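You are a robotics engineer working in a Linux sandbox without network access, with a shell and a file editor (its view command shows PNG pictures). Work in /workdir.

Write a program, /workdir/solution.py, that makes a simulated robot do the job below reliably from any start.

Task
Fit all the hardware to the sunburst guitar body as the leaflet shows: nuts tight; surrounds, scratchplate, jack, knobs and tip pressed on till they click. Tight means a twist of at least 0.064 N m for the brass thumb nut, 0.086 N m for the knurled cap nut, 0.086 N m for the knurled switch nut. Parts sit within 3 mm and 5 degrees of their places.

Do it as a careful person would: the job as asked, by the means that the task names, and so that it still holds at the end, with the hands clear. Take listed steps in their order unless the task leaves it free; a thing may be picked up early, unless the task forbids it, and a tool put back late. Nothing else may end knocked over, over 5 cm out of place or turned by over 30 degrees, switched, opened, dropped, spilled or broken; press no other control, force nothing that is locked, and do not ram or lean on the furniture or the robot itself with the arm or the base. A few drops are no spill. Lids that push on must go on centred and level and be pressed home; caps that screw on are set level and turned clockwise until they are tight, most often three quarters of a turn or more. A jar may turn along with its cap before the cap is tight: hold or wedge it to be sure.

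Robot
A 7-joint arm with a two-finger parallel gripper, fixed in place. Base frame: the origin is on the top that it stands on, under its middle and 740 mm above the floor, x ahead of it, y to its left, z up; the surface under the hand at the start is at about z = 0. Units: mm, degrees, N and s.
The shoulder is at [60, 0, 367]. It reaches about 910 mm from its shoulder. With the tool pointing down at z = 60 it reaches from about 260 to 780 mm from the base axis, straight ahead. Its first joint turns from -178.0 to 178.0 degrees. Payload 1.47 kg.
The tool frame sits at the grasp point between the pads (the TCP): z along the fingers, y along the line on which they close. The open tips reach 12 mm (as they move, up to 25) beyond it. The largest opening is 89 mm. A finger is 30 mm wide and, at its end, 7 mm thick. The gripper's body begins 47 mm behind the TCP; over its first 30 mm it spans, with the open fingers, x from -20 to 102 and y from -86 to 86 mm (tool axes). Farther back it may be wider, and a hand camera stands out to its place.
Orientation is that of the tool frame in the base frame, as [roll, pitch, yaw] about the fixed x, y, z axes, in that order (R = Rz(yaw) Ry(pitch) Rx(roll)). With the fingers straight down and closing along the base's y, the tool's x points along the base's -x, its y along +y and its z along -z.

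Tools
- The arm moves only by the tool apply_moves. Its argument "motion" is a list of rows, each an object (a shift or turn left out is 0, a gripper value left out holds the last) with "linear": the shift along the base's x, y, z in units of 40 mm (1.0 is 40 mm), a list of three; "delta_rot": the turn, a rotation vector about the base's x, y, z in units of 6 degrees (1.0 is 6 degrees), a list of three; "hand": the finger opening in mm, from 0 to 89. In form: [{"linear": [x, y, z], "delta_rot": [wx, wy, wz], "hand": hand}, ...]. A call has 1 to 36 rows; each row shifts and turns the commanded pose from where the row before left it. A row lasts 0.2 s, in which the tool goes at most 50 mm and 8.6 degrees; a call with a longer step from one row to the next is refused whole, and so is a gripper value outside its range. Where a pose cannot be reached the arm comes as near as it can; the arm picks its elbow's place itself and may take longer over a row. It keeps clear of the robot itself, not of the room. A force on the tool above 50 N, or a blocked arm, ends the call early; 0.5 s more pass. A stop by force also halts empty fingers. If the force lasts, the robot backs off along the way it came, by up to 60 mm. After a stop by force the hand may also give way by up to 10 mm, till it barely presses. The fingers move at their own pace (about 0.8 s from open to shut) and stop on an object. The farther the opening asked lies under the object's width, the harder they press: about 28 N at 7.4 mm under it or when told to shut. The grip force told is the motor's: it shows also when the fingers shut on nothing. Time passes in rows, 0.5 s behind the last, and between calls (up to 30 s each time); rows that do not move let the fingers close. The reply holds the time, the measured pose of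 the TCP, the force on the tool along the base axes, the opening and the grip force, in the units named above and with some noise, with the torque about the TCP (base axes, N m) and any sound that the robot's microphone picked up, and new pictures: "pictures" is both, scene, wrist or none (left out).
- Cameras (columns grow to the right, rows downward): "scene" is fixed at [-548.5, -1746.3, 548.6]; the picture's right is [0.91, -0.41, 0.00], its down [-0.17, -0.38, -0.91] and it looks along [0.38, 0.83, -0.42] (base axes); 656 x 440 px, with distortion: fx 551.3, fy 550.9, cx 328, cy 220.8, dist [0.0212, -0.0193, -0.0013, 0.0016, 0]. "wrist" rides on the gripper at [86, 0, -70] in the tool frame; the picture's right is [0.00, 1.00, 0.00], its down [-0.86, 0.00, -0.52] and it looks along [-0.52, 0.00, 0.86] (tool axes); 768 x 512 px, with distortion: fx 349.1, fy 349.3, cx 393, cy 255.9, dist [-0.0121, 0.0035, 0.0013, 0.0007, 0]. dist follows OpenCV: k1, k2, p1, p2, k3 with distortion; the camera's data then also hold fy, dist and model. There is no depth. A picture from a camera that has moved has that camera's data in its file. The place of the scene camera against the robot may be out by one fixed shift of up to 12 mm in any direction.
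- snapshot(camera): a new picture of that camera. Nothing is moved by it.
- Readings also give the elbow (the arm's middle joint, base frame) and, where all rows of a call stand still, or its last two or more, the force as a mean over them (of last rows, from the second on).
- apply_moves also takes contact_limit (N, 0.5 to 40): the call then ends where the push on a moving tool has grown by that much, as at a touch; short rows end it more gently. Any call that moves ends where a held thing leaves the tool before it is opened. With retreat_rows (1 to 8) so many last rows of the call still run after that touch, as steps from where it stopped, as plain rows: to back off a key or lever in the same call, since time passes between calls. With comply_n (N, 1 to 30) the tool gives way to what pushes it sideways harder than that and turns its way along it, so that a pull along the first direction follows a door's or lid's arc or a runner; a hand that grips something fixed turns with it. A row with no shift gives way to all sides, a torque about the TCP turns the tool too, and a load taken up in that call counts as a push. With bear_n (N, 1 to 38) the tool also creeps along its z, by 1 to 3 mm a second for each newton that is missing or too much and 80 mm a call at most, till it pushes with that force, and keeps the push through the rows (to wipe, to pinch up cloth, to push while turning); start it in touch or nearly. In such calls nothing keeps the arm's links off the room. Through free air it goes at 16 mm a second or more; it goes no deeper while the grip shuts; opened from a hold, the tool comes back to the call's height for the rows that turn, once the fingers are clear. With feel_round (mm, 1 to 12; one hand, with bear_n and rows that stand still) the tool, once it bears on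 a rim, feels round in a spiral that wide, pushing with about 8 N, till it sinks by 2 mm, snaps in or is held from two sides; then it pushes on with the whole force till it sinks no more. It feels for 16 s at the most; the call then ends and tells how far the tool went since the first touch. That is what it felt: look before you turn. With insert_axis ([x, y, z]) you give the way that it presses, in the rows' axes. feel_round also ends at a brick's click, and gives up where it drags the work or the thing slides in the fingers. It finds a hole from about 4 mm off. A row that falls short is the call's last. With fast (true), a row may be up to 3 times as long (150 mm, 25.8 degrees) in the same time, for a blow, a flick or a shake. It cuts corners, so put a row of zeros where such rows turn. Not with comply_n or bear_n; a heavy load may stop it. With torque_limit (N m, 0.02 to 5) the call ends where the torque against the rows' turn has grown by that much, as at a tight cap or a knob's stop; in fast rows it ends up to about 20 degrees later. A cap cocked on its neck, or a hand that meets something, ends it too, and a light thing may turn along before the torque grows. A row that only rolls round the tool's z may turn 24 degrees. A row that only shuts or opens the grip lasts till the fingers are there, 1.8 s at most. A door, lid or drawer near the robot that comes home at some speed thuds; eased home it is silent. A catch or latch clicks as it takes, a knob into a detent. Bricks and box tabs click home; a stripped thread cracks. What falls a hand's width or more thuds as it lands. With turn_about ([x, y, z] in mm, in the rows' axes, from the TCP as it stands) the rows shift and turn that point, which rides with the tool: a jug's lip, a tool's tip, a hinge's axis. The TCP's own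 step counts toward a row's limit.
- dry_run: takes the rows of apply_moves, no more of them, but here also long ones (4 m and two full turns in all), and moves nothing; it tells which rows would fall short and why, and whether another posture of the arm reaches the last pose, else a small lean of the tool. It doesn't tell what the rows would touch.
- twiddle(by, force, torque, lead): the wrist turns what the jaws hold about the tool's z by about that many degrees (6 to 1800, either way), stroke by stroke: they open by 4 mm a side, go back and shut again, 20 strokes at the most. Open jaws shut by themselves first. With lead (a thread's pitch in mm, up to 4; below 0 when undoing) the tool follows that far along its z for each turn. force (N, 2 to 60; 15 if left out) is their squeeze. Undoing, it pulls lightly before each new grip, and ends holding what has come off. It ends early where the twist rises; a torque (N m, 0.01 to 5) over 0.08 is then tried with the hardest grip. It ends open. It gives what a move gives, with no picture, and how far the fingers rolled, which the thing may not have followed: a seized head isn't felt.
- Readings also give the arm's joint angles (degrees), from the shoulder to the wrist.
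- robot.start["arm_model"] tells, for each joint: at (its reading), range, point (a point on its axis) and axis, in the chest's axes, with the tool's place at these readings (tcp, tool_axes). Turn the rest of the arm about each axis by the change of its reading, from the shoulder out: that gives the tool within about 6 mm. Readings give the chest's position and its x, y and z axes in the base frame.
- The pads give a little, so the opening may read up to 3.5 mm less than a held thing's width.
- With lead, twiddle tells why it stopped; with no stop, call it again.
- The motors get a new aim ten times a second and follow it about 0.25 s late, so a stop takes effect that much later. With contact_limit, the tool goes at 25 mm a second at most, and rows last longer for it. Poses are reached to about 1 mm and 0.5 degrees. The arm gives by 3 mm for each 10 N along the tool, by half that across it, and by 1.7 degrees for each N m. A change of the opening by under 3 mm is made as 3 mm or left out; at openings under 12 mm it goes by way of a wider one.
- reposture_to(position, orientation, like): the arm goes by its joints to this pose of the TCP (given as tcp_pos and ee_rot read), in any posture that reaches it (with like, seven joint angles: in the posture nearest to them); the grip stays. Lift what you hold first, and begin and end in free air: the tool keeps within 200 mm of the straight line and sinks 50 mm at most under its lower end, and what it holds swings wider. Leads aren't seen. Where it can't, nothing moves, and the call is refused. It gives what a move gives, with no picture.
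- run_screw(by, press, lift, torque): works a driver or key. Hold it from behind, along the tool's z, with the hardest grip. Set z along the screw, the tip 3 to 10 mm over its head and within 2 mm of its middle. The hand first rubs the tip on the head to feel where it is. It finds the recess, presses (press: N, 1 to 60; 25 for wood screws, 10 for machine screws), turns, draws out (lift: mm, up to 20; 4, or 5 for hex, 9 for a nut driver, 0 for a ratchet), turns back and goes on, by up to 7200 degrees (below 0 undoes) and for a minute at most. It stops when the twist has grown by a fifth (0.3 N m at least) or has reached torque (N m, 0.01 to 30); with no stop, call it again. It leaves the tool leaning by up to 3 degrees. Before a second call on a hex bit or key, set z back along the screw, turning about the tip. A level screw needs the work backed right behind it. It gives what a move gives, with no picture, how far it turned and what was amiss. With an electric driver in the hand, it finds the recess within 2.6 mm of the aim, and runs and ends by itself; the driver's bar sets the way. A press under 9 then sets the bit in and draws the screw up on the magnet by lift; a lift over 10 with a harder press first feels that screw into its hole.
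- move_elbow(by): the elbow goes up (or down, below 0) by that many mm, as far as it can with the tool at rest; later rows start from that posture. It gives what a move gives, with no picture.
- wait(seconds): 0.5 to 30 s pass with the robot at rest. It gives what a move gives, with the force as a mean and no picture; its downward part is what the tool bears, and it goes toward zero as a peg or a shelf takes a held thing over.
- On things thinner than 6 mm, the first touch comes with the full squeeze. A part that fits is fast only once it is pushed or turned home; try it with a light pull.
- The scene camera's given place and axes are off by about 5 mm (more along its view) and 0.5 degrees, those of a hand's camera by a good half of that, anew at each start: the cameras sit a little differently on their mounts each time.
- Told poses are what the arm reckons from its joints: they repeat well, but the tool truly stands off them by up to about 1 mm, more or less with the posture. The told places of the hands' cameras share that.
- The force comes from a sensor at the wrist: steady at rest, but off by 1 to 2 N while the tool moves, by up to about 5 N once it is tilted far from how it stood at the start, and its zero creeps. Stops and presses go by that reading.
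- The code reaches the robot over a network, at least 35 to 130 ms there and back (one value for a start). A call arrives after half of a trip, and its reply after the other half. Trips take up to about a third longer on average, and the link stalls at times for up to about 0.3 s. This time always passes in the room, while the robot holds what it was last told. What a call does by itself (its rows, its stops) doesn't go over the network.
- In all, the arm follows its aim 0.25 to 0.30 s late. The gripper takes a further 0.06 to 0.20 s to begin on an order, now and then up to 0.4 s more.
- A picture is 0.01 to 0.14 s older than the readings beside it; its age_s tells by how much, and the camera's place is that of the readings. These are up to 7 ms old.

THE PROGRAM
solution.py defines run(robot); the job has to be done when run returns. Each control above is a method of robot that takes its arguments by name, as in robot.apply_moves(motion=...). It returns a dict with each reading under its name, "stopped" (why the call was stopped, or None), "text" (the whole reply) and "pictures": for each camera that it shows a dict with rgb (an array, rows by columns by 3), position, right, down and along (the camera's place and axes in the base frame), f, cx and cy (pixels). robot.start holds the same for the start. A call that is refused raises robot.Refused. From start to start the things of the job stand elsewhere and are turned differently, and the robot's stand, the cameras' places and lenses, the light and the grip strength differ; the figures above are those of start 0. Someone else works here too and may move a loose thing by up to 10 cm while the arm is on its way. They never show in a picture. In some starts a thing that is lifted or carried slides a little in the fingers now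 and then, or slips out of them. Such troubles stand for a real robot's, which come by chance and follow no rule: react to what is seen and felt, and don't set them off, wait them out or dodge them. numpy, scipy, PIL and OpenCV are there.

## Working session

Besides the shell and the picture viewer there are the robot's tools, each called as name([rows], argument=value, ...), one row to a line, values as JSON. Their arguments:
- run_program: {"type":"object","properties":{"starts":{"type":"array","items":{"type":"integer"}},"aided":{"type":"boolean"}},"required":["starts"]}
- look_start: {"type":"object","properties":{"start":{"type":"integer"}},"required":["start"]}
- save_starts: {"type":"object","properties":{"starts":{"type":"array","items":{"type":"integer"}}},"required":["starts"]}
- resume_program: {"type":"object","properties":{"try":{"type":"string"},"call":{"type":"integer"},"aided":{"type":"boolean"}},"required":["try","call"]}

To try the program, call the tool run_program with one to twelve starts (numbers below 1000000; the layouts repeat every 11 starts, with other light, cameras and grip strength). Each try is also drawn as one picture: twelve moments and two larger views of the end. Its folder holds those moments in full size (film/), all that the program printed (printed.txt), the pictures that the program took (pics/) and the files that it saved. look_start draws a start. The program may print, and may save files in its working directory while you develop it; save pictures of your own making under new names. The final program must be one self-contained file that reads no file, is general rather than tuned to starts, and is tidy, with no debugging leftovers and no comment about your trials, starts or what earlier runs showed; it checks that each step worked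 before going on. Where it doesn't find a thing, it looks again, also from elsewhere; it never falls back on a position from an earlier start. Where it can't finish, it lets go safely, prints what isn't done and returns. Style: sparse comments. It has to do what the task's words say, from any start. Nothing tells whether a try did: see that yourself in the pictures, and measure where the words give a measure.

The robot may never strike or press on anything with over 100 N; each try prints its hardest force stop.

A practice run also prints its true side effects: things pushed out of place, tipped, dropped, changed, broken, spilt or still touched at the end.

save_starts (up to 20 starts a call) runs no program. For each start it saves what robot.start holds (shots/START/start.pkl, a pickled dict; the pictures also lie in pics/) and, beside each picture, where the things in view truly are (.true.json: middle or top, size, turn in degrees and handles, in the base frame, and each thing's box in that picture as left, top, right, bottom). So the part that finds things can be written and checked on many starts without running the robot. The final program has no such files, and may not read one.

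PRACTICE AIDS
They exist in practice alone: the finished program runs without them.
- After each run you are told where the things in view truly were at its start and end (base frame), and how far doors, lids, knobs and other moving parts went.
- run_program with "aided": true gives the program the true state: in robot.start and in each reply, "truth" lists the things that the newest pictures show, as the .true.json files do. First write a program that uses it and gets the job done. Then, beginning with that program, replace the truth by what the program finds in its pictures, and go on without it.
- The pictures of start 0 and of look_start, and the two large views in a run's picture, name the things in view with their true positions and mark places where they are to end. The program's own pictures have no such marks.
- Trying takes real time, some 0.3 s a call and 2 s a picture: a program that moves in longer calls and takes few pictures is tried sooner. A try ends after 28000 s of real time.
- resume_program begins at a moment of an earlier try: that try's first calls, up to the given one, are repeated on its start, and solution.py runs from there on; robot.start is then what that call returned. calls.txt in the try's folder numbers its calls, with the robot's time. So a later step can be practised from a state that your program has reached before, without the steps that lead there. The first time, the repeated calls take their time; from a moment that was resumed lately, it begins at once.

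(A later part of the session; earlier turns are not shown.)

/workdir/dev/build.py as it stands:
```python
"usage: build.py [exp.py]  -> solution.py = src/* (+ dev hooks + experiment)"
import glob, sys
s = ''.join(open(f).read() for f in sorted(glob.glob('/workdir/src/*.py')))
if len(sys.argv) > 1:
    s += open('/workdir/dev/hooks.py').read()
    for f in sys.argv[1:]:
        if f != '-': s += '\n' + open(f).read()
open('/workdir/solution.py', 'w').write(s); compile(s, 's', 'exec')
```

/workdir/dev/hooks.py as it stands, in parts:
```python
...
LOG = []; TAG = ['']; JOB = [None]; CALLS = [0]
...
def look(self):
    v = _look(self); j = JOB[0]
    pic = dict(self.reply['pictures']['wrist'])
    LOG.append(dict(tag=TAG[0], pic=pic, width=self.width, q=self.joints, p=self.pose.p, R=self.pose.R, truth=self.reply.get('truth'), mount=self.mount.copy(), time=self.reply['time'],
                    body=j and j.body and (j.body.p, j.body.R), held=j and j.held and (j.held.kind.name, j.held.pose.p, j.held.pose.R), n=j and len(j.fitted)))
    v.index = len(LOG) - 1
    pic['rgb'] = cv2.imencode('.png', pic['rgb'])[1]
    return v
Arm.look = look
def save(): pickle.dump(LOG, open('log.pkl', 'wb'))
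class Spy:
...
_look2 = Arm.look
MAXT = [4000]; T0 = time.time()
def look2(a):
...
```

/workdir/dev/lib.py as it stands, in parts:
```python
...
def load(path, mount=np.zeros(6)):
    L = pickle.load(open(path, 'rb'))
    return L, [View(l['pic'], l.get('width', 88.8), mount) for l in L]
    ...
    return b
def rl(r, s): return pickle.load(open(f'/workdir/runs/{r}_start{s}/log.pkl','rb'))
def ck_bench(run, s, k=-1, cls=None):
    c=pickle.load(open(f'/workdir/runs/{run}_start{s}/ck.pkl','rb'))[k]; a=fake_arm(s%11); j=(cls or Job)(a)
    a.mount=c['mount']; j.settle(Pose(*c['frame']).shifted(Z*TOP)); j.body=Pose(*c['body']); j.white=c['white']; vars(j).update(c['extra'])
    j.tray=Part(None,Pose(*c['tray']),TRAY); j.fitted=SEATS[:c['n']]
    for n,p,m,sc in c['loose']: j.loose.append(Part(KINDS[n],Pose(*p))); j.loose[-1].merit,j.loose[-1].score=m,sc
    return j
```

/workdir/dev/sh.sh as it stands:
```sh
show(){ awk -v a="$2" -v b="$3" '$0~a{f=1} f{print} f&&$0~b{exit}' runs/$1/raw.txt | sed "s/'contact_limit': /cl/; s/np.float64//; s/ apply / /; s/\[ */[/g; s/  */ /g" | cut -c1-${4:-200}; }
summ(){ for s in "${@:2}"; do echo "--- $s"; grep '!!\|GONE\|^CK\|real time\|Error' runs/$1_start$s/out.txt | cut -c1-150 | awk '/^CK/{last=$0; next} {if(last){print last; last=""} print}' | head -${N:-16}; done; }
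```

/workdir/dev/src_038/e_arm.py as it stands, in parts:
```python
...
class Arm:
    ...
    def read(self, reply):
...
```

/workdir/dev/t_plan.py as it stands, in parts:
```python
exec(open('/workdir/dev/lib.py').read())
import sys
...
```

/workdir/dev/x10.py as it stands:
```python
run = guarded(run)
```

```bash
cd /workdir; python3 - <<'E'
s=open('dev/hooks.py').read()
s=s.replace("""    pic['rgb'] = cv2.imencode('.png', pic['rgb'])[1]
    return v""","""    pic['rgb'] = cv2.imencode('.png', pic['rgb'])[1]
    pickle.dump(LOG[-1], _log); _log.flush(); LOG[-1]['pic'] = None
    return v""").replace("def save(): pickle.dump(LOG, open('log.pkl', 'wb'))","_log = open('log.pks', 'wb')\ndef save(): pass")
open('dev/hooks.py','w').write(s)
s=open('dev/lib.py').read()
s=s.replace("def rl(r, s): return pickle.load(open(f'/workdir/runs/{r}_start{s}/log.pkl','rb'))","""def rl(r, s):
    d=f'/workdir/runs/{r}_start{s}/'
    if os.path.exists(d+'log.pkl'): return pickle.load(open(d+'log.pkl','rb'))
    f=open(d+'log.pks','rb'); L=[]
    while True:
        try: L.append(pickle.load(f))
        except Exception: return L""")
open('dev/lib.py','w').write(s)
E
sed -i 's/MAXT = \[4000\]/MAXT = [4600]/' dev/hooks.py; python3 dev/build.py dev/x10.py; python3 -c "import solution" ; rm -f out.txt raw.txt log.pks
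```

```text
Traceback (most recent call last):
  File "<string>", line 1, in <module>
    import solution
  File "/workdir/solution.py", line 2513, in <module>
    START = int(re.search(r'start(\d+)', os.getcwd()).group(1))
                ^^^^^^^^^^^^^^^^^^^^^^^^^^^^^^^^^^^^^^^^^^^
AttributeError: 'NoneType' object has no attribute 'group'
```

run_program(starts=[74,75,76,77,78,79,80,81,82,83,84], aided=true)

```text
start 74: the program ran to its end; ended at 3083 s after 1196 calls; force stops 0; side effects: none; picture: runs/038_start74/film.png
truly, at the start (base frame, mm): guitar bridge middle [310.0, 128.0, 7.0], turned 142.0 degrees; guitar tailpiece middle [375.0, 141.0, 7.0], turned 137.0 degrees; black humbucker middle [-74.0, 633.0, 13.0], turned 114.0 degrees; blue block battery middle [578.0, 331.0, 9.0], turned -144.0 degrees; black switch washer middle [436.0, 6.0, 18.0], turned -45.0 degrees; brass thumb nut middle [337.0, -40.0, 16.0], turned -37.0 degrees; knurled cap nut middle [363.0, 28.0, 16.0], turned -39.0 degrees; brass thumb nut middle [316.0, 6.0, 13.0], turned -36.0 degrees; knurled cap nut middle [389.0, -20.0, 19.0], turned -50.0 degrees; cream scratchplate middle [559.0, 114.0, 7.0], turned 51.0 degrees; knurled switch nut middle [363.0, 80.0, 21.0], turned -45.0 degrees; amber switch tip middle [409.0, 83.0, 16.0], turned -65.0 degrees; gold volume knob middle [563.0, 181.0, 8.0], turned -73.0 degrees; gold volume knob middle [462.0, -20.0, 8.0], turned -156.0 degrees; black tone knob middle [556.0, 41.0, 8.0], turned 161.0 degrees; round jack cup middle [453.0, 229.0, 11.0], turned 177.0 degrees
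truly, at the end (base frame, mm): guitar bridge middle [119.0, 348.0, 61.0], turned 135.0 degrees; nickel humbucker middle [213.0, 254.0, 42.0], turned -46.0 degrees; black humbucker middle [150.0, 318.0, 42.0], turned 134.0 degrees; black switch washer middle [310.0, 266.0, 46.0], turned 12.0 degrees; cream pickup surround middle [214.0, 253.0, 49.0], turned 134.0 degrees; cream pickup surround middle [150.0, 317.0, 49.0], turned -46.0 degrees; cream scratchplate middle [155.0, 207.0, 45.0], turned -45.0 degrees; knurled switch nut middle [310.0, 267.0, 51.0], turned -4.0 degrees; black tone knob middle [563.0, 361.0, 8.0], turned -106.0 degrees; grey stock carton middle [676.0, 166.0, 17.0], turned -47.0 degrees; yellow stock carton middle [721.0, 211.0, 20.0], turned -42.0 degrees; guitar body leaflet middle [343.0, 499.0, 133.0], turned -45.0 degrees; brown stock carton middle [775.0, 157.0, 22.0], turned -39.0 degrees; red stock carton middle [730.0, 112.0, 15.0], turned -44.0 degrees; green stock carton middle [783.0, 58.0, 17.0], turned -42.0 degrees; purple plug middle [540.0, -63.0, 10.0], turned 162.0 degrees
Stopped: the black knob is no longer there.
Not fitted: black knob, tip.

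start 75: the program ran to its end; ended at 4606 s after 2039 calls; force stops 1, the hardest at 130 N; side effects: none; picture: runs/038_start75/film.png
truly, at the start (base frame, mm): guitar bridge middle [543.0, 265.0, 7.0], turned 151.0 degrees; guitar tailpiece middle [290.0, 110.0, 7.0], turned -45.0 degrees; blue block battery middle [406.0, 196.0, 9.0], turned 64.0 degrees; black switch washer middle [401.0, -29.0, 18.0], turned -45.0 degrees; brass thumb nut middle [333.0, -54.0, 13.0], turned -33.0 degrees; knurled cap nut middle [306.0, 15.0, 16.0], turned -35.0 degrees; brass thumb nut middle [297.0, -79.0, 16.0], turned -50.0 degrees; knurled cap nut middle [272.0, -23.0, 16.0], turned -42.0 degrees; cream scratchplate middle [484.0, 107.0, 7.0], turned -60.0 degrees; knurled switch nut middle [382.0, 35.0, 14.0], turned -32.0 degrees; amber switch tip middle [520.0, 80.0, 19.0], turned 90.0 degrees; gold volume knob middle [446.0, 128.0, 12.0], turned -92.0 degrees; gold volume knob middle [289.0, 66.0, 8.0], turned -159.0 degrees; black tone knob middle [351.0, -2.0, 21.0], turned -154.0 degrees; black tone knob middle [592.0, 247.0, 8.0], turned -98.0 degrees; round jack cup middle [268.0, -115.0, 11.0], turned 150.0 degrees
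truly, at the end (base frame, mm): guitar bridge middle [85.0, 308.0, 61.0], turned -40.0 degrees; guitar tailpiece middle [51.0, 337.0, 55.0], turned -40.0 degrees; nickel humbucker middle [189.0, 223.0, 42.0], turned 140.0 degrees; black humbucker middle [120.0, 281.0, 42.0], turned -39.0 degrees; black switch washer middle [284.0, 246.0, 46.0], turned 31.0 degrees; brass thumb nut middle [110.0, 337.0, 51.0], turned 114.0 degrees; knurled cap nut middle [25.0, 306.0, 67.0], turned 29.0 degrees; brass thumb nut middle [63.0, 279.0, 51.0], turned -155.0 degrees; knurled cap nut middle [77.0, 369.0, 67.0], turned 135.0 degrees; cream pickup surround middle [120.0, 280.0, 49.0], turned 141.0 degrees; cream pickup surround middle [190.0, 223.0, 49.0], turned 140.0 degrees; cream scratchplate middle [136.0, 172.0, 45.0], turned -40.0 degrees; knurled switch nut middle [284.0, 246.0, 51.0], turned 13.0 degrees; amber switch tip middle [530.0, 62.0, 9.0], turned 74.0 degrees; gold volume knob middle [1.0, 274.0, 56.0], turned -9.0 degrees; gold volume knob middle [35.0, 236.0, 56.0], turned 125.0 degrees
CRASH ion.py", line 2493, in look2
    if a.reply['time'] > MAXT[0]: raise RuntimeError('dev time limit')
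                                  ^^^^^^^^^^^^^^^^^^^^^^^^^^^^^^^^^^^^
RuntimeError: dev time limit

start 76: the program ran to its end; ended at 3122 s after 1411 calls; force stops 0; side effects: none; picture: runs/038_start76/film.png
truly, at the start (base frame, mm): guitar bridge middle [521.0, 278.0, 7.0], turned 3.0 degrees; guitar tailpiece middle [258.0, 133.0, 7.0], turned -39.0 degrees; blue block battery middle [342.0, 198.0, 9.0], turned 46.0 degrees; black switch washer middle [366.0, 6.0, 18.0], turned -45.0 degrees; brass thumb nut middle [260.0, -3.0, 13.0], turned -42.0 degrees; knurled cap nut middle [286.0, 38.0, 16.0], turned -44.0 degrees; brass thumb nut middle [320.0, 54.0, 17.0], turned -50.0 degrees; knurled cap nut middle [320.0, -14.0, 16.0], turned -35.0 degrees; cream scratchplate middle [429.0, 158.0, 7.0], turned -48.0 degrees; knurled switch nut middle [334.0, 97.0, 14.0], turned -75.0 degrees; amber switch tip middle [394.0, 5.0, 19.0], turned 2.0 degrees; gold volume knob middle [230.0, 143.0, 12.0], turned 52.0 degrees; gold volume knob middle [486.0, 7.0, 8.0], turned -135.0 degrees; black tone knob middle [472.0, 72.0, 8.0], turned -90.0 degrees; black tone knob middle [439.0, 238.0, 8.0], turned -1.0 degrees; round jack cup middle [508.0, 103.0, 11.0], turned -119.0 degrees
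truly, at the end (base frame, mm): guitar bridge middle [49.0, 347.0, 61.0], turned 135.0 degrees; guitar tailpiece middle [17.0, 380.0, 55.0], turned -44.0 degrees; nickel humbucker middle [144.0, 254.0, 42.0], turned -45.0 degrees; black humbucker middle [81.0, 317.0, 42.0], turned -45.0 degrees; black switch washer middle [241.0, 267.0, 46.0], turned 32.0 degrees; brass thumb nut middle [75.0, 374.0, 51.0], turned -175.0 degrees; knurled cap nut middle [46.0, 409.0, 67.0], turned 30.0 degrees; brass thumb nut middle [23.0, 321.0, 51.0], turned -171.0 degrees; knurled cap nut middle [-12.0, 351.0, 67.0], turned 128.0 degrees; cream pickup surround middle [145.0, 253.0, 49.0], turned 135.0 degrees; cream pickup surround middle [81.0, 316.0, 49.0], turned -45.0 degrees; cream scratchplate middle [86.0, 207.0, 45.0], turned -45.0 degrees; knurled switch nut middle [241.0, 268.0, 51.0], turned 72.0 degrees; amber switch tip middle [241.0, 268.0, 68.0], turned 61.0 degrees; gold volume knob middle [-8.0, 281.0, 56.0], turned -62.0 degrees; gold volume knob middle [-38.0, 321.0, 56.0], turned -91.0 degrees
All the hardware is fitted.

start 77: the program ran to its end; ended at 2710 s after 1111 calls; force stops 0; side effects: none; picture: runs/038_start77/film.png
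truly, at the start (base frame, mm): guitar bridge middle [36.0, -245.0, 7.0], turned 120.0 degrees; guitar tailpiece middle [370.0, -140.0, 7.0], turned -91.0 degrees; nickel humbucker middle [291.0, 432.0, 13.0], turned 80.0 degrees; blue block battery middle [528.0, -243.0, 9.0], turned 82.0 degrees; black switch washer middle [313.0, -304.0, 18.0], turned -90.0 degrees; cream pickup surround middle [470.0, 500.0, 4.0], turned 28.0 degrees; cream scratchplate middle [451.0, -272.0, 7.0], turned 104.0 degrees; knurled switch nut middle [330.0, -199.0, 17.0], turned -86.0 degrees; amber switch tip middle [524.0, -305.0, 6.0], turned -138.0 degrees; gold volume knob middle [459.0, -293.0, 21.0], turned 173.0 degrees; black tone knob middle [552.0, -139.0, 8.0], turned -115.0 degrees; black tone knob middle [157.0, -250.0, 8.0], turned 125.0 degrees; round jack cup middle [337.0, -243.0, 21.0], turned 21.0 degrees; grey stock carton middle [595.0, -361.0, 17.0], turned -92.0 degrees; guitar body leaflet middle [596.0, 110.0, 133.0], turned -90.0 degrees; purple plug middle [337.0, -426.0, 10.0], turned 117.0 degrees
truly, at the end (base frame, mm): guitar bridge middle [335.0, 163.0, 61.0], turned -88.0 degrees; guitar tailpiece middle [335.0, 208.0, 55.0], turned -89.0 degrees; nickel humbucker middle [339.0, 29.0, 42.0], turned 92.0 degrees; black humbucker middle [338.0, 119.0, 42.0], turned -89.0 degrees; black switch washer middle [420.0, -27.0, 46.0], turned -61.0 degrees; brass thumb nut middle [299.0, 161.0, 51.0], turned 63.0 degrees; knurled cap nut middle [375.0, 210.0, 67.0], turned -12.0 degrees; brass thumb nut middle [373.0, 163.0, 51.0], turned 33.0 degrees; knurled cap nut middle [293.0, 207.0, 67.0], turned 89.0 degrees; cream pickup surround middle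 [340.0, 28.0, 49.0], turned -89.0 degrees; cream pickup surround middle [337.0, 118.0, 49.0], turned -89.0 degrees; cream scratchplate middle [265.0, 35.0, 45.0], turned -88.0 degrees; knurled switch nut middle [419.0, -27.0, 51.0], turned 8.0 degrees; amber switch tip middle [419.0, -27.0, 69.0], turned -103.0 degrees; gold volume knob middle [254.0, 204.0, 56.0], turned -62.0 degrees; gold volume knob middle [248.0, 154.0, 56.0], turned -124.0 degrees
All the hardware is fitted.

start 78: the program ran to its end; ended at 3053 s after 1267 calls; force stops 0; side effects: none; picture: runs/038_start78/film.png
truly, at the start (base frame, mm): guitar bridge middle [205.0, -130.0, 7.0], turned -88.0 degrees; guitar tailpiece middle [360.0, -165.0, 7.0], turned 89.0 degrees; blue block battery middle [405.0, -396.0, 9.0], turned -112.0 degrees; knurled cap nut middle [249.0, -249.0, 19.0], turned -102.0 degrees; brass thumb nut middle [151.0, -290.0, 13.0], turned -103.0 degrees; knurled cap nut middle [217.0, -286.0, 16.0], turned -114.0 degrees; cream pickup surround middle [505.0, 427.0, 4.0], turned -58.0 degrees; cream scratchplate middle [518.0, -228.0, 7.0], turned 132.0 degrees; knurled switch nut middle [295.0, -229.0, 14.0], turned -79.0 degrees; amber switch tip middle [409.0, -116.0, 6.0], turned -67.0 degrees; gold volume knob middle [336.0, -387.0, 8.0], turned -106.0 degrees; gold volume knob middle [266.0, -178.0, 18.0], turned 87.0 degrees; black tone knob middle [368.0, -219.0, 8.0], turned -25.0 degrees; black tone knob middle [427.0, -328.0, 8.0], turned -58.0 degrees; round jack cup middle [396.0, -267.0, 11.0], turned -20.0 degrees; grey stock carton middle [545.0, -361.0, 17.0], turned -92.0 degrees
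truly, at the end (base frame, mm): guitar bridge middle [290.0, 162.0, 61.0], turned 90.0 degrees; guitar tailpiece middle [290.0, 207.0, 55.0], turned 90.0 degrees; nickel humbucker middle [291.0, 28.0, 42.0], turned -90.0 degrees; black humbucker middle [291.0, 118.0, 42.0], turned -90.0 degrees; black switch washer middle [369.0, -31.0, 46.0], turned -128.0 degrees; brass thumb nut middle [253.0, 161.0, 51.0], turned 81.0 degrees; knurled cap nut middle [249.0, 207.0, 67.0], turned 58.0 degrees; brass thumb nut middle [327.0, 161.0, 51.0], turned -8.0 degrees; knurled cap nut middle [331.0, 207.0, 67.0], turned 34.0 degrees; cream pickup surround middle [291.0, 117.0, 49.0], turned -90.0 degrees; cream pickup surround middle [291.0, 27.0, 49.0], turned 91.0 degrees; cream scratchplate middle [217.0, 36.0, 45.0], turned -90.0 degrees; knurled switch nut middle [369.0, -31.0, 51.0], turned -7.0 degrees; amber switch tip middle [369.0, -31.0, 68.0], turned -70.0 degrees; gold volume knob middle [210.0, 205.0, 56.0], turned -46.0 degrees; gold volume knob middle [203.0, 155.0, 56.0], turned -121.0 degrees
All the hardware is fitted.

start 79: the program ran to its end; ended at 2780 s after 1137 calls; force stops 0; side effects: none; picture: runs/038_start79/film.png
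truly, at the start (base frame, mm): guitar bridge middle [580.0, -50.0, 7.0], turned -49.0 degrees; guitar tailpiece middle [367.0, 14.0, 7.0], turned -90.0 degrees; nickel humbucker middle [183.0, 563.0, 13.0], turned -166.0 degrees; black humbucker middle [274.0, 681.0, 13.0], turned 120.0 degrees; blue block battery middle [496.0, 9.0, 9.0], turned 6.0 degrees; black switch washer middle [313.0, -154.0, 18.0], turned -90.0 degrees; knurled cap nut middle [253.0, -87.0, 16.0], turned -106.0 degrees; knurled cap nut middle [257.0, -127.0, 16.0], turned -97.0 degrees; cream scratchplate middle [470.0, -168.0, 7.0], turned 138.0 degrees; knurled switch nut middle [300.0, -68.0, 14.0], turned -94.0 degrees; gold volume knob middle [528.0, -62.0, 8.0], turned 23.0 degrees; gold volume knob middle [369.0, -241.0, 8.0], turned 86.0 degrees; black tone knob middle [489.0, -125.0, 8.0], turned 26.0 degrees; black tone knob middle [344.0, -94.0, 18.0], turned 94.0 degrees; round jack cup middle [276.0, -9.0, 11.0], turned -56.0 degrees; purple plug middle [338.0, -276.0, 10.0], turned 117.0 degrees
truly, at the end (base frame, mm): guitar bridge middle [334.0, 312.0, 61.0], turned 90.0 degrees; guitar tailpiece middle [334.0, 358.0, 55.0], turned -90.0 degrees; nickel humbucker middle [335.0, 178.0, 42.0], turned 90.0 degrees; black humbucker middle [335.0, 269.0, 42.0], turned 90.0 degrees; black switch washer middle [412.0, 121.0, 46.0], turned -52.0 degrees; brass thumb nut middle [297.0, 312.0, 51.0], turned 121.0 degrees; knurled cap nut middle [375.0, 359.0, 67.0], turned 85.0 degrees; brass thumb nut middle [371.0, 313.0, 51.0], turned 102.0 degrees; knurled cap nut middle [293.0, 358.0, 67.0], turned 49.0 degrees; cream pickup surround middle [334.0, 269.0, 49.0], turned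 -90.0 degrees; cream pickup surround middle [335.0, 179.0, 49.0], turned 91.0 degrees; cream scratchplate middle [261.0, 187.0, 45.0], turned -90.0 degrees; knurled switch nut middle [413.0, 121.0, 51.0], turned -132.0 degrees; amber switch tip middle [413.0, 121.0, 68.0], turned 124.0 degrees; gold volume knob middle [246.0, 306.0, 56.0], turned 99.0 degrees; gold volume knob middle [254.0, 356.0, 56.0], turned 176.0 degrees
All the hardware is fitted.

start 80: the program ran to its end; ended at 4112 s after 1798 calls; force stops 2, the hardest at 50 N; side effects: none; picture: runs/038_start80/film.png
truly, at the start (base frame, mm): guitar bridge middle [230.0, -130.0, 7.0], turned 68.0 degrees; guitar tailpiece middle [320.0, 128.0, 7.0], turned -45.0 degrees; black humbucker middle [-145.0, 383.0, 13.0], turned -22.0 degrees; blue block battery middle [484.0, 258.0, 9.0], turned 116.0 degrees; black switch washer middle [401.0, -29.0, 18.0], turned -45.0 degrees; cream pickup surround middle [-264.0, 354.0, 4.0], turned 80.0 degrees; cream scratchplate middle [527.0, 75.0, 7.0], turned 167.0 degrees; gold volume knob middle [481.0, 143.0, 8.0], turned -28.0 degrees; black tone knob middle [427.0, -68.0, 8.0], turned 138.0 degrees; black plug middle [537.0, -131.0, 10.0], turned 168.0 degrees; purple plug middle [505.0, -98.0, 10.0], turned 162.0 degrees; white plug middle [570.0, -164.0, 10.0], turned 175.0 degrees; white lead middle [493.0, -200.0, 6.0]; black lead middle [457.0, -164.0, 6.0]; red lead middle [526.0, -233.0, 6.0]; red plug middle [602.0, -196.0, 10.0], turned 175.0 degrees
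truly, at the end (base frame, mm): guitar bridge middle [82.0, 315.0, 61.0], turned 137.0 degrees; guitar tailpiece middle [50.0, 346.0, 55.0], turned -43.0 degrees; nickel humbucker middle [181.0, 225.0, 42.0], turned 137.0 degrees; black humbucker middle [115.0, 286.0, 42.0], turned -43.0 degrees; blue block battery middle [126.0, 184.0, 38.0], turned -43.0 degrees; brass thumb nut middle [58.0, 288.0, 51.0], turned -85.0 degrees; knurled cap nut middle [77.0, 376.0, 67.0], turned 127.0 degrees; brass thumb nut middle [108.0, 342.0, 51.0], turned 1.0 degrees; knurled cap nut middle [21.0, 316.0, 67.0], turned 89.0 degrees; cream pickup surround middle [181.0, 224.0, 49.0], turned -43.0 degrees; cream pickup surround middle [115.0, 285.0, 49.0], turned -42.0 degrees; cream scratchplate middle [242.0, -280.0, 7.0], turned -147.0 degrees; knurled switch nut middle [327.0, 65.0, 14.0], turned -45.0 degrees; gold volume knob middle [479.0, 144.0, 8.0], turned -28.0 degrees; gold volume knob middle [239.0, -38.0, 21.0], turned 45.0 degrees; black tone knob middle [351.0, 23.0, 18.0], turned -160.0 degrees
Stopped: the fingers missed the scratchplate.
Not fitted: scratchplate, washer, switch nut, gold knob, gold knob, black knob, black knob, tip.

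start 81: the program ran to its end; ended at 3466 s after 1486 calls; force stops 0; side effects: none; picture: runs/038_start81/film.png
truly, at the start (base frame, mm): guitar bridge middle [326.0, -164.0, 7.0], turned -136.0 degrees; guitar tailpiece middle [318.0, 125.0, 7.0], turned -42.0 degrees; nickel humbucker middle [36.0, 680.0, 13.0], turned -13.0 degrees; blue block battery middle [474.0, 257.0, 9.0], turned -136.0 degrees; black switch washer middle [413.0, -12.0, 15.0], turned -42.0 degrees; brass thumb nut middle [307.0, -60.0, 13.0], turned -22.0 degrees; knurled cap nut middle [378.0, 16.0, 16.0], turned -21.0 degrees; brass thumb nut middle [354.0, -82.0, 13.0], turned -53.0 degrees; knurled cap nut middle [339.0, -18.0, 16.0], turned -24.0 degrees; cream pickup surround middle [-277.0, 416.0, 4.0], turned -18.0 degrees; cream scratchplate middle [505.0, 156.0, 7.0], turned -155.0 degrees; knurled switch nut middle [366.0, 65.0, 14.0], turned -59.0 degrees; amber switch tip middle [498.0, 141.0, 19.0], turned 60.0 degrees; gold volume knob middle [512.0, 270.0, 8.0], turned -169.0 degrees; gold volume knob middle [450.0, -32.0, 8.0], turned -9.0 degrees; black tone knob middle [476.0, 116.0, 21.0], turned -101.0 degrees
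truly, at the end (base frame, mm): guitar bridge middle [85.0, 318.0, 61.0], turned -44.0 degrees; guitar tailpiece middle [54.0, 349.0, 55.0], turned -44.0 degrees; nickel humbucker middle [182.0, 225.0, 42.0], turned -44.0 degrees; black humbucker middle [118.0, 288.0, 42.0], turned 137.0 degrees; black switch washer middle [279.0, 240.0, 46.0], turned 56.0 degrees; brass thumb nut middle [112.0, 344.0, 51.0], turned 43.0 degrees; knurled cap nut middle [25.0, 320.0, 67.0], turned 38.0 degrees; brass thumb nut middle [61.0, 291.0, 51.0], turned -15.0 degrees; knurled cap nut middle [82.0, 379.0, 67.0], turned 15.0 degrees; cream pickup surround middle [183.0, 225.0, 49.0], turned -44.0 degrees; cream pickup surround middle [118.0, 287.0, 49.0], turned 137.0 degrees; cream scratchplate middle [125.0, 178.0, 45.0], turned -44.0 degrees; knurled switch nut middle [279.0, 241.0, 51.0], turned 90.0 degrees; amber switch tip middle [279.0, 241.0, 68.0], turned -11.0 degrees; gold volume knob middle [30.0, 250.0, 56.0], turned -38.0 degrees; gold volume knob middle [-1.0, 291.0, 56.0], turned 170.0 degrees
All the hardware is fitted.

start 82: the program ran to its end; ended at 4604 s after 2148 calls; force stops 0; side effects: none; picture: runs/038_start82/film.png
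truly, at the start (base frame, mm): guitar bridge middle [269.0, 80.0, 7.0], turned 143.0 degrees; guitar tailpiece middle [550.0, 295.0, 7.0], turned 4.0 degrees; black humbucker middle [-275.0, 478.0, 13.0], turned 128.0 degrees; blue block battery middle [500.0, 242.0, 9.0], turned 133.0 degrees; black switch washer middle [458.0, 31.0, 15.0], turned -43.0 degrees; brass thumb nut middle [341.0, 52.0, 13.0], turned -46.0 degrees; knurled cap nut middle [348.0, 2.0, 19.0], turned -67.0 degrees; brass thumb nut middle [378.0, -61.0, 13.0], turned -47.0 degrees; knurled cap nut middle [400.0, -30.0, 23.0], turned -45.0 degrees; cream scratchplate middle [539.0, 107.0, 7.0], turned -48.0 degrees; knurled switch nut middle [417.0, 72.0, 14.0], turned -40.0 degrees; amber switch tip middle [493.0, 200.0, 6.0], turned -72.0 degrees; gold volume knob middle [305.0, -78.0, 8.0], turned -18.0 degrees; gold volume knob middle [367.0, 104.0, 18.0], turned -63.0 degrees; black tone knob middle [461.0, 113.0, 12.0], turned 133.0 degrees; black tone knob middle [291.0, -132.0, 8.0], turned 29.0 degrees
truly, at the end (base frame, mm): guitar bridge middle [112.0, 367.0, 52.0], turned -43.0 degrees; guitar tailpiece middle [89.0, 380.0, 55.0], turned 136.0 degrees; nickel humbucker middle [219.0, 254.0, 42.0], turned 136.0 degrees; black humbucker middle [154.0, 317.0, 42.0], turned 136.0 degrees; black switch washer middle [313.0, 270.0, 46.0], turned 55.0 degrees; brass thumb nut middle [147.0, 374.0, 51.0], turned 4.0 degrees; knurled cap nut middle [117.0, 409.0, 67.0], turned 71.0 degrees; brass thumb nut middle [96.0, 321.0, 51.0], turned 25.0 degrees; knurled cap nut middle [60.0, 350.0, 67.0], turned 47.0 degrees; cream pickup surround middle [153.0, 317.0, 49.0], turned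 -44.0 degrees; cream pickup surround middle [218.0, 254.0, 49.0], turned 136.0 degrees; cream scratchplate middle [160.0, 208.0, 45.0], turned -44.0 degrees; knurled switch nut middle [314.0, 270.0, 51.0], turned 120.0 degrees; amber switch tip middle [314.0, 270.0, 71.0], turned 7.0 degrees; gold volume knob middle [65.0, 280.0, 56.0], turned 25.0 degrees; gold volume knob middle [35.0, 321.0, 56.0], turned -76.0 degrees
CRASH ion.py", line 2493, in look2
    if a.reply['time'] > MAXT[0]: raise RuntimeError('dev time limit')
                                  ^^^^^^^^^^^^^^^^^^^^^^^^^^^^^^^^^^^^
RuntimeError: dev time limit

start 83: the program ran to its end; ended at 3351 s after 1371 calls; force stops 0; side effects: none; picture: runs/038_start83/film.png
truly, at the start (base frame, mm): guitar bridge middle [241.0, 60.0, 7.0], turned -51.0 degrees; guitar tailpiece middle [441.0, 231.0, 7.0], turned 151.0 degrees; nickel humbucker middle [-56.0, 652.0, 13.0], turned -145.0 degrees; black humbucker middle [87.0, 680.0, 13.0], turned -90.0 degrees; blue block battery middle [498.0, 184.0, 9.0], turned -51.0 degrees; black switch washer middle [436.0, 6.0, 18.0], turned -45.0 degrees; knurled cap nut middle [348.0, 1.0, 19.0], turned -61.0 degrees; brass thumb nut middle [402.0, 56.0, 17.0], turned -13.0 degrees; knurled cap nut middle [383.0, -15.0, 16.0], turned -43.0 degrees; cream pickup surround middle [-266.0, 507.0, 4.0], turned 99.0 degrees; cream scratchplate middle [607.0, 93.0, 7.0], turned 128.0 degrees; knurled switch nut middle [363.0, 80.0, 21.0], turned -45.0 degrees; amber switch tip middle [534.0, 161.0, 6.0], turned -38.0 degrees; gold volume knob middle [335.0, 115.0, 8.0], turned 147.0 degrees; gold volume knob middle [399.0, 117.0, 25.0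], turned 40.0 degrees; black tone knob middle [555.0, 88.0, 8.0], turned -126.0 degrees
truly, at the end (base frame, mm): guitar bridge middle [118.0, 351.0, 61.0], turned 136.0 degrees; guitar tailpiece middle [86.0, 382.0, 55.0], turned -44.0 degrees; nickel humbucker middle [215.0, 258.0, 42.0], turned 136.0 degrees; black humbucker middle [151.0, 321.0, 42.0], turned 136.0 degrees; cream pickup surround middle [151.0, 320.0, 49.0], turned 135.0 degrees; cream pickup surround middle [216.0, 258.0, 49.0], turned 136.0 degrees; cream scratchplate middle [159.0, 211.0, 45.0], turned -44.0 degrees; black tone knob middle [586.0, 359.0, 12.0], turned 12.0 degrees; yellow stock carton middle [721.0, 211.0, 20.0], turned -42.0 degrees; grey stock carton middle [676.0, 166.0, 17.0], turned -47.0 degrees; guitar body leaflet middle [344.0, 499.0, 133.0], turned -45.0 degrees; brown stock carton middle [775.0, 157.0, 22.0], turned -39.0 degrees; red stock carton middle [730.0, 112.0, 15.0], turned -44.0 degrees; blue stock carton middle [829.0, 103.0, 20.0], turned -50.0 degrees; green stock carton middle [783.0, 58.0, 17.0], turned -42.0 degrees
Stopped: the black knob is no longer there.
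Not fitted: black knob, tip.

start 84: the program ran to its end; ended at 4609 s after 1640 calls; force stops 0; side effects: gb knob2 is still touched; picture: runs/038_start84/film.png
truly, at the start (base frame, mm): guitar bridge middle [205.0, -82.0, 7.0], turned -87.0 degrees; guitar tailpiece middle [618.0, -120.0, 7.0], turned 53.0 degrees; blue block battery middle [405.0, -93.0, 9.0], turned -104.0 degrees; black switch washer middle [313.0, -254.0, 18.0], turned -90.0 degrees; brass thumb nut middle [209.0, -174.0, 13.0], turned -121.0 degrees; knurled cap nut middle [352.0, -160.0, 16.0], turned -76.0 degrees; knurled cap nut middle [294.0, -206.0, 16.0], turned -74.0 degrees; cream pickup surround middle [336.0, 613.0, 4.0], turned -57.0 degrees; cream scratchplate middle [462.0, -241.0, 7.0], turned -112.0 degrees; knurled switch nut middle [279.0, -146.0, 14.0], turned -83.0 degrees; amber switch tip middle [482.0, -76.0, 6.0], turned 67.0 degrees; gold volume knob middle [239.0, -60.0, 12.0], turned -175.0 degrees; gold volume knob middle [354.0, -241.0, 21.0], turned 133.0 degrees; black tone knob middle [160.0, -230.0, 8.0], turned -156.0 degrees; black tone knob middle [311.0, -99.0, 8.0], turned 91.0 degrees; round jack cup middle [458.0, -259.0, 24.0], turned 54.0 degrees
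truly, at the end (base frame, mm): guitar bridge middle [333.0, 271.0, 61.0], turned 90.0 degrees; guitar tailpiece middle [333.0, 318.0, 55.0], turned 90.0 degrees; nickel humbucker middle [334.0, 138.0, 42.0], turned 89.0 degrees; black humbucker middle [334.0, 227.0, 42.0], turned -90.0 degrees; brass thumb nut middle [370.0, 272.0, 51.0], turned -2.0 degrees; knurled cap nut middle [292.0, 318.0, 67.0], turned -78.0 degrees; brass thumb nut middle [296.0, 272.0, 51.0], turned 81.0 degrees; knurled cap nut middle [374.0, 318.0, 67.0], turned -47.0 degrees; cream pickup surround middle [333.0, 138.0, 49.0], turned 88.0 degrees; cream pickup surround middle [333.0, 228.0, 49.0], turned -91.0 degrees; cream scratchplate middle [259.0, 147.0, 45.0], turned -90.0 degrees; gold volume knob middle [253.0, 316.0, 56.0], turned -178.0 degrees; gold volume knob middle [245.0, 266.0, 56.0], turned 23.0 degrees; black tone knob middle [212.0, 295.0, 111.0], turned -80.0 degrees; black tone knob middle [221.0, 350.0, 56.0], turned -133.0 degrees; round jack cup middle [281.0, 386.0, 43.0], turned 144.0 degrees
CRASH ion.py", line 2493, in look2
    if a.reply['time'] > MAXT[0]: raise RuntimeError('dev time limit')
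                                  ^^^^^^^^^^^^^^^^^^^^^^^^^^^^^^^^^^^^
RuntimeError: dev time limit
```

```bash
cd /workdir; . dev/sh.sh; N=14 summ 038 74 83 76 77 78 79 81
```

```text
--- 74
CK n=5 t=1145.4 call=387 real=1274 cpu=63
  !! take t1177 v80: the fingers missed the cap nut
  inspect v85 cap nut GONE
CK n=18 t=2685.2 call=1056 real=3070 cpu=147
  !! take t2709 v196: the black knob is no longer there
  !! take t2751 v200: the black knob is no longer there
  !! take t2794 v204: the black knob is no longer there
  !! take t2833 v208: the black knob is no longer there
  !! take t2874 v212: the black knob is no longer there
  !! take t2916 v216: the black knob is no longer there
  !! take t2956 v220: the black knob is no longer there
  !! take t2996 v224: the black knob is no longer there
  !! take t3036 v228: the black knob is no longer there
  !! take t3075 v232: the black knob is no longer there
--- 83
CK n=1 t=422.3 call=145 real=600 cpu=48
  !! insert t512 v50: the part has left the fingers
CK n=7 t=1578.4 call=552 real=1849 cpu=93
  !! leave t1604 v111: the part has left the fingers
CK n=16 t=2544.6 call=992 real=3090 cpu=142
  !! take t2574 v192: the fingers missed the gold knob
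  inspect v197 gold knob GONE
CK n=18 t=2760.2 call=1105 real=3342 cpu=162
  !! insert t2858 v225: the part has left the fingers
  !! take t3038 v256: the black knob is no longer there
  !! take t3076 v260: the black knob is no longer there
  !! take t3112 v264: the black knob is no longer there
  !! take t3150 v268: the black knob is no longer there
  !! take t3190 v272: the black knob is no longer there
--- 76
CK n=16 t=2480.7 call=980 real=3070 cpu=126
  !! take t2607 v174: the way is barred
CK n=20 t=3116.0 call=1410 real=3756 cpu=176
real time 3759
--- 77
CK n=1 t=416.4 call=142 real=567 cpu=43
  !! take t444 v46: the fingers missed the thumb nut
CK n=20 t=2704.3 call=1110 real=3271 cpu=130
real time 3274
--- 78
CK n=1 t=417.9 call=144 real=584 cpu=48
  !! drag t527 v53: the guitar did not slide
CK n=13 t=2088.5 call=828 real=2347 cpu=133
  !! take t2115 v163: the fingers missed the washer
  !! aim t2226 v175: the part has left the fingers
CK n=14 t=2281.9 call=929 real=2521 cpu=165
  inspect v188 switch nut GONE
CK n=20 t=3016.3 call=1250 real=3592 cpu=209
real time 3658
--- 79
CK n=20 t=2774.7 call=1136 real=3334 cpu=180
real time 3337
--- 81
CK n=7 t=1352.1 call=438 real=1607 cpu=58
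  !! aim t1482 v93: the part has left the fingers
CK n=18 t=3057.5 call=1285 real=3671 cpu=174
  !! lay t3120 v231: the part has left the fingers
CK n=20 t=3431.0 call=1469 real=4116 cpu=237
real time 4174
```

```bash
cd /workdir; . dev/sh.sh; N=40 summ 038 75 80 82 84
```

```text
--- 75
CK n=1 t=417.4 call=140 real=566 cpu=47
  !! gap t746 v49: the guitar body is not where it was
  inspect v58 thumb nut GONE
  !! drag t788 v58: a part has moved
  !! drag t859 v67: the guitar did not slide
CK n=19 t=3532.8 call=1484 real=3964 cpu=223
  !! mount t3764 v282: the tip is not home and fast
  !! mount t4102 v314: the tip is not home and fast
  !! mount t4506 v355: the tip is not home and fast
    if a.reply['time'] > MAXT[0]: raise RuntimeError('dev time limit')
RuntimeError: dev time limit
real time 5583
--- 80
CK n=0 t=128.8 call=77 real=287 cpu=39
  !! insert t190 v35: the part has left the fingers
CK n=12 t=2089.3 call=819 real=2248 cpu=104
  !! insert t2118 v146: the part has left the fingers
  !! take t2256 v164: the fingers missed the scratchplate
  !! mount t2666 v214: the scratchplate does not lie right
  !! mount t3070 v264: the scratchplate does not lie right
  !! mount t3486 v314: the scratchplate does not lie right
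  !! take t3792 v352: the fingers missed the scratchplate
  !! take t3855 v360: the fingers missed the scratchplate
  !! take t3920 v368: the fingers missed the scratchplate
  !! mount t3982 v375: the fingers have no room at the scratchplate
  !! take t4067 v387: the fingers missed the scratchplate
real time 3866
--- 82
CK n=2 t=670.6 call=207 real=810 cpu=51
  !! leave t702 v51: the part has left the fingers
CK n=11 t=1779.7 call=688 real=2044 cpu=84
  !! insert t1858 v138: the part has left the fingers
CK n=12 t=1964.6 call=780 real=2248 cpu=107
  !! aim t2006 v156: the scratchplate has turned in the fingers
  !! insert t2090 v162: the part has left the fingers
  !! aim t2229 v177: the scratchplate has turned in the fingers
CK n=18 t=2980.1 call=1268 real=3440 cpu=174
  !! lay t3021 v238: the part has left the fingers
  !! take t3118 v249: the way is barred
  !! take t3186 v256: the way is barred
  !! insert t3303 v268: the part has left the fingers
CK n=19 t=3587.3 call=1624 real=4012 cpu=299
  !! mount t3934 v343: the tip is not home and fast
  !! mount t4279 v378: the tip is not home and fast
    if a.reply['time'] > MAXT[0]: raise RuntimeError('dev time limit')
RuntimeError: dev time limit
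real time 5360
--- 84
CK n=1 t=413.0 call=137 real=569 cpu=48
  !! insert t457 v45: the part has left the fingers
  !! reject t893 v57: the thumb nut does not take the thread
  !! lay t945 v63: the part has left the fingers
  !! lay t1429 v81: the part has left the fingers
  !! reject t1856 v93: the thumb nut does not take the thread
CK n=3 t=2349.6 call=710 real=2232 cpu=141
  !! leave t2392 v127: the part has left the fingers
CK n=8 t=3204.9 call=999 real=3103 cpu=180
  !! insert t3236 v176: the part has left the fingers
CK n=11 t=3528.7 call=1158 real=3431 cpu=211
  !! leave t3591 v214: the part has left the fingers
CK n=15 t=4075.7 call=1369 real=4192 cpu=240
  !! lay t4107 v252: the part has left the fingers
  !! take t4189 v264: the fingers met something above the gold knob
CK n=18 t=4564.6 call=1613 real=4686 cpu=306
    if a.reply['time'] > MAXT[0]: raise RuntimeError('dev time limit')
RuntimeError: dev time limit
real time 4721
```

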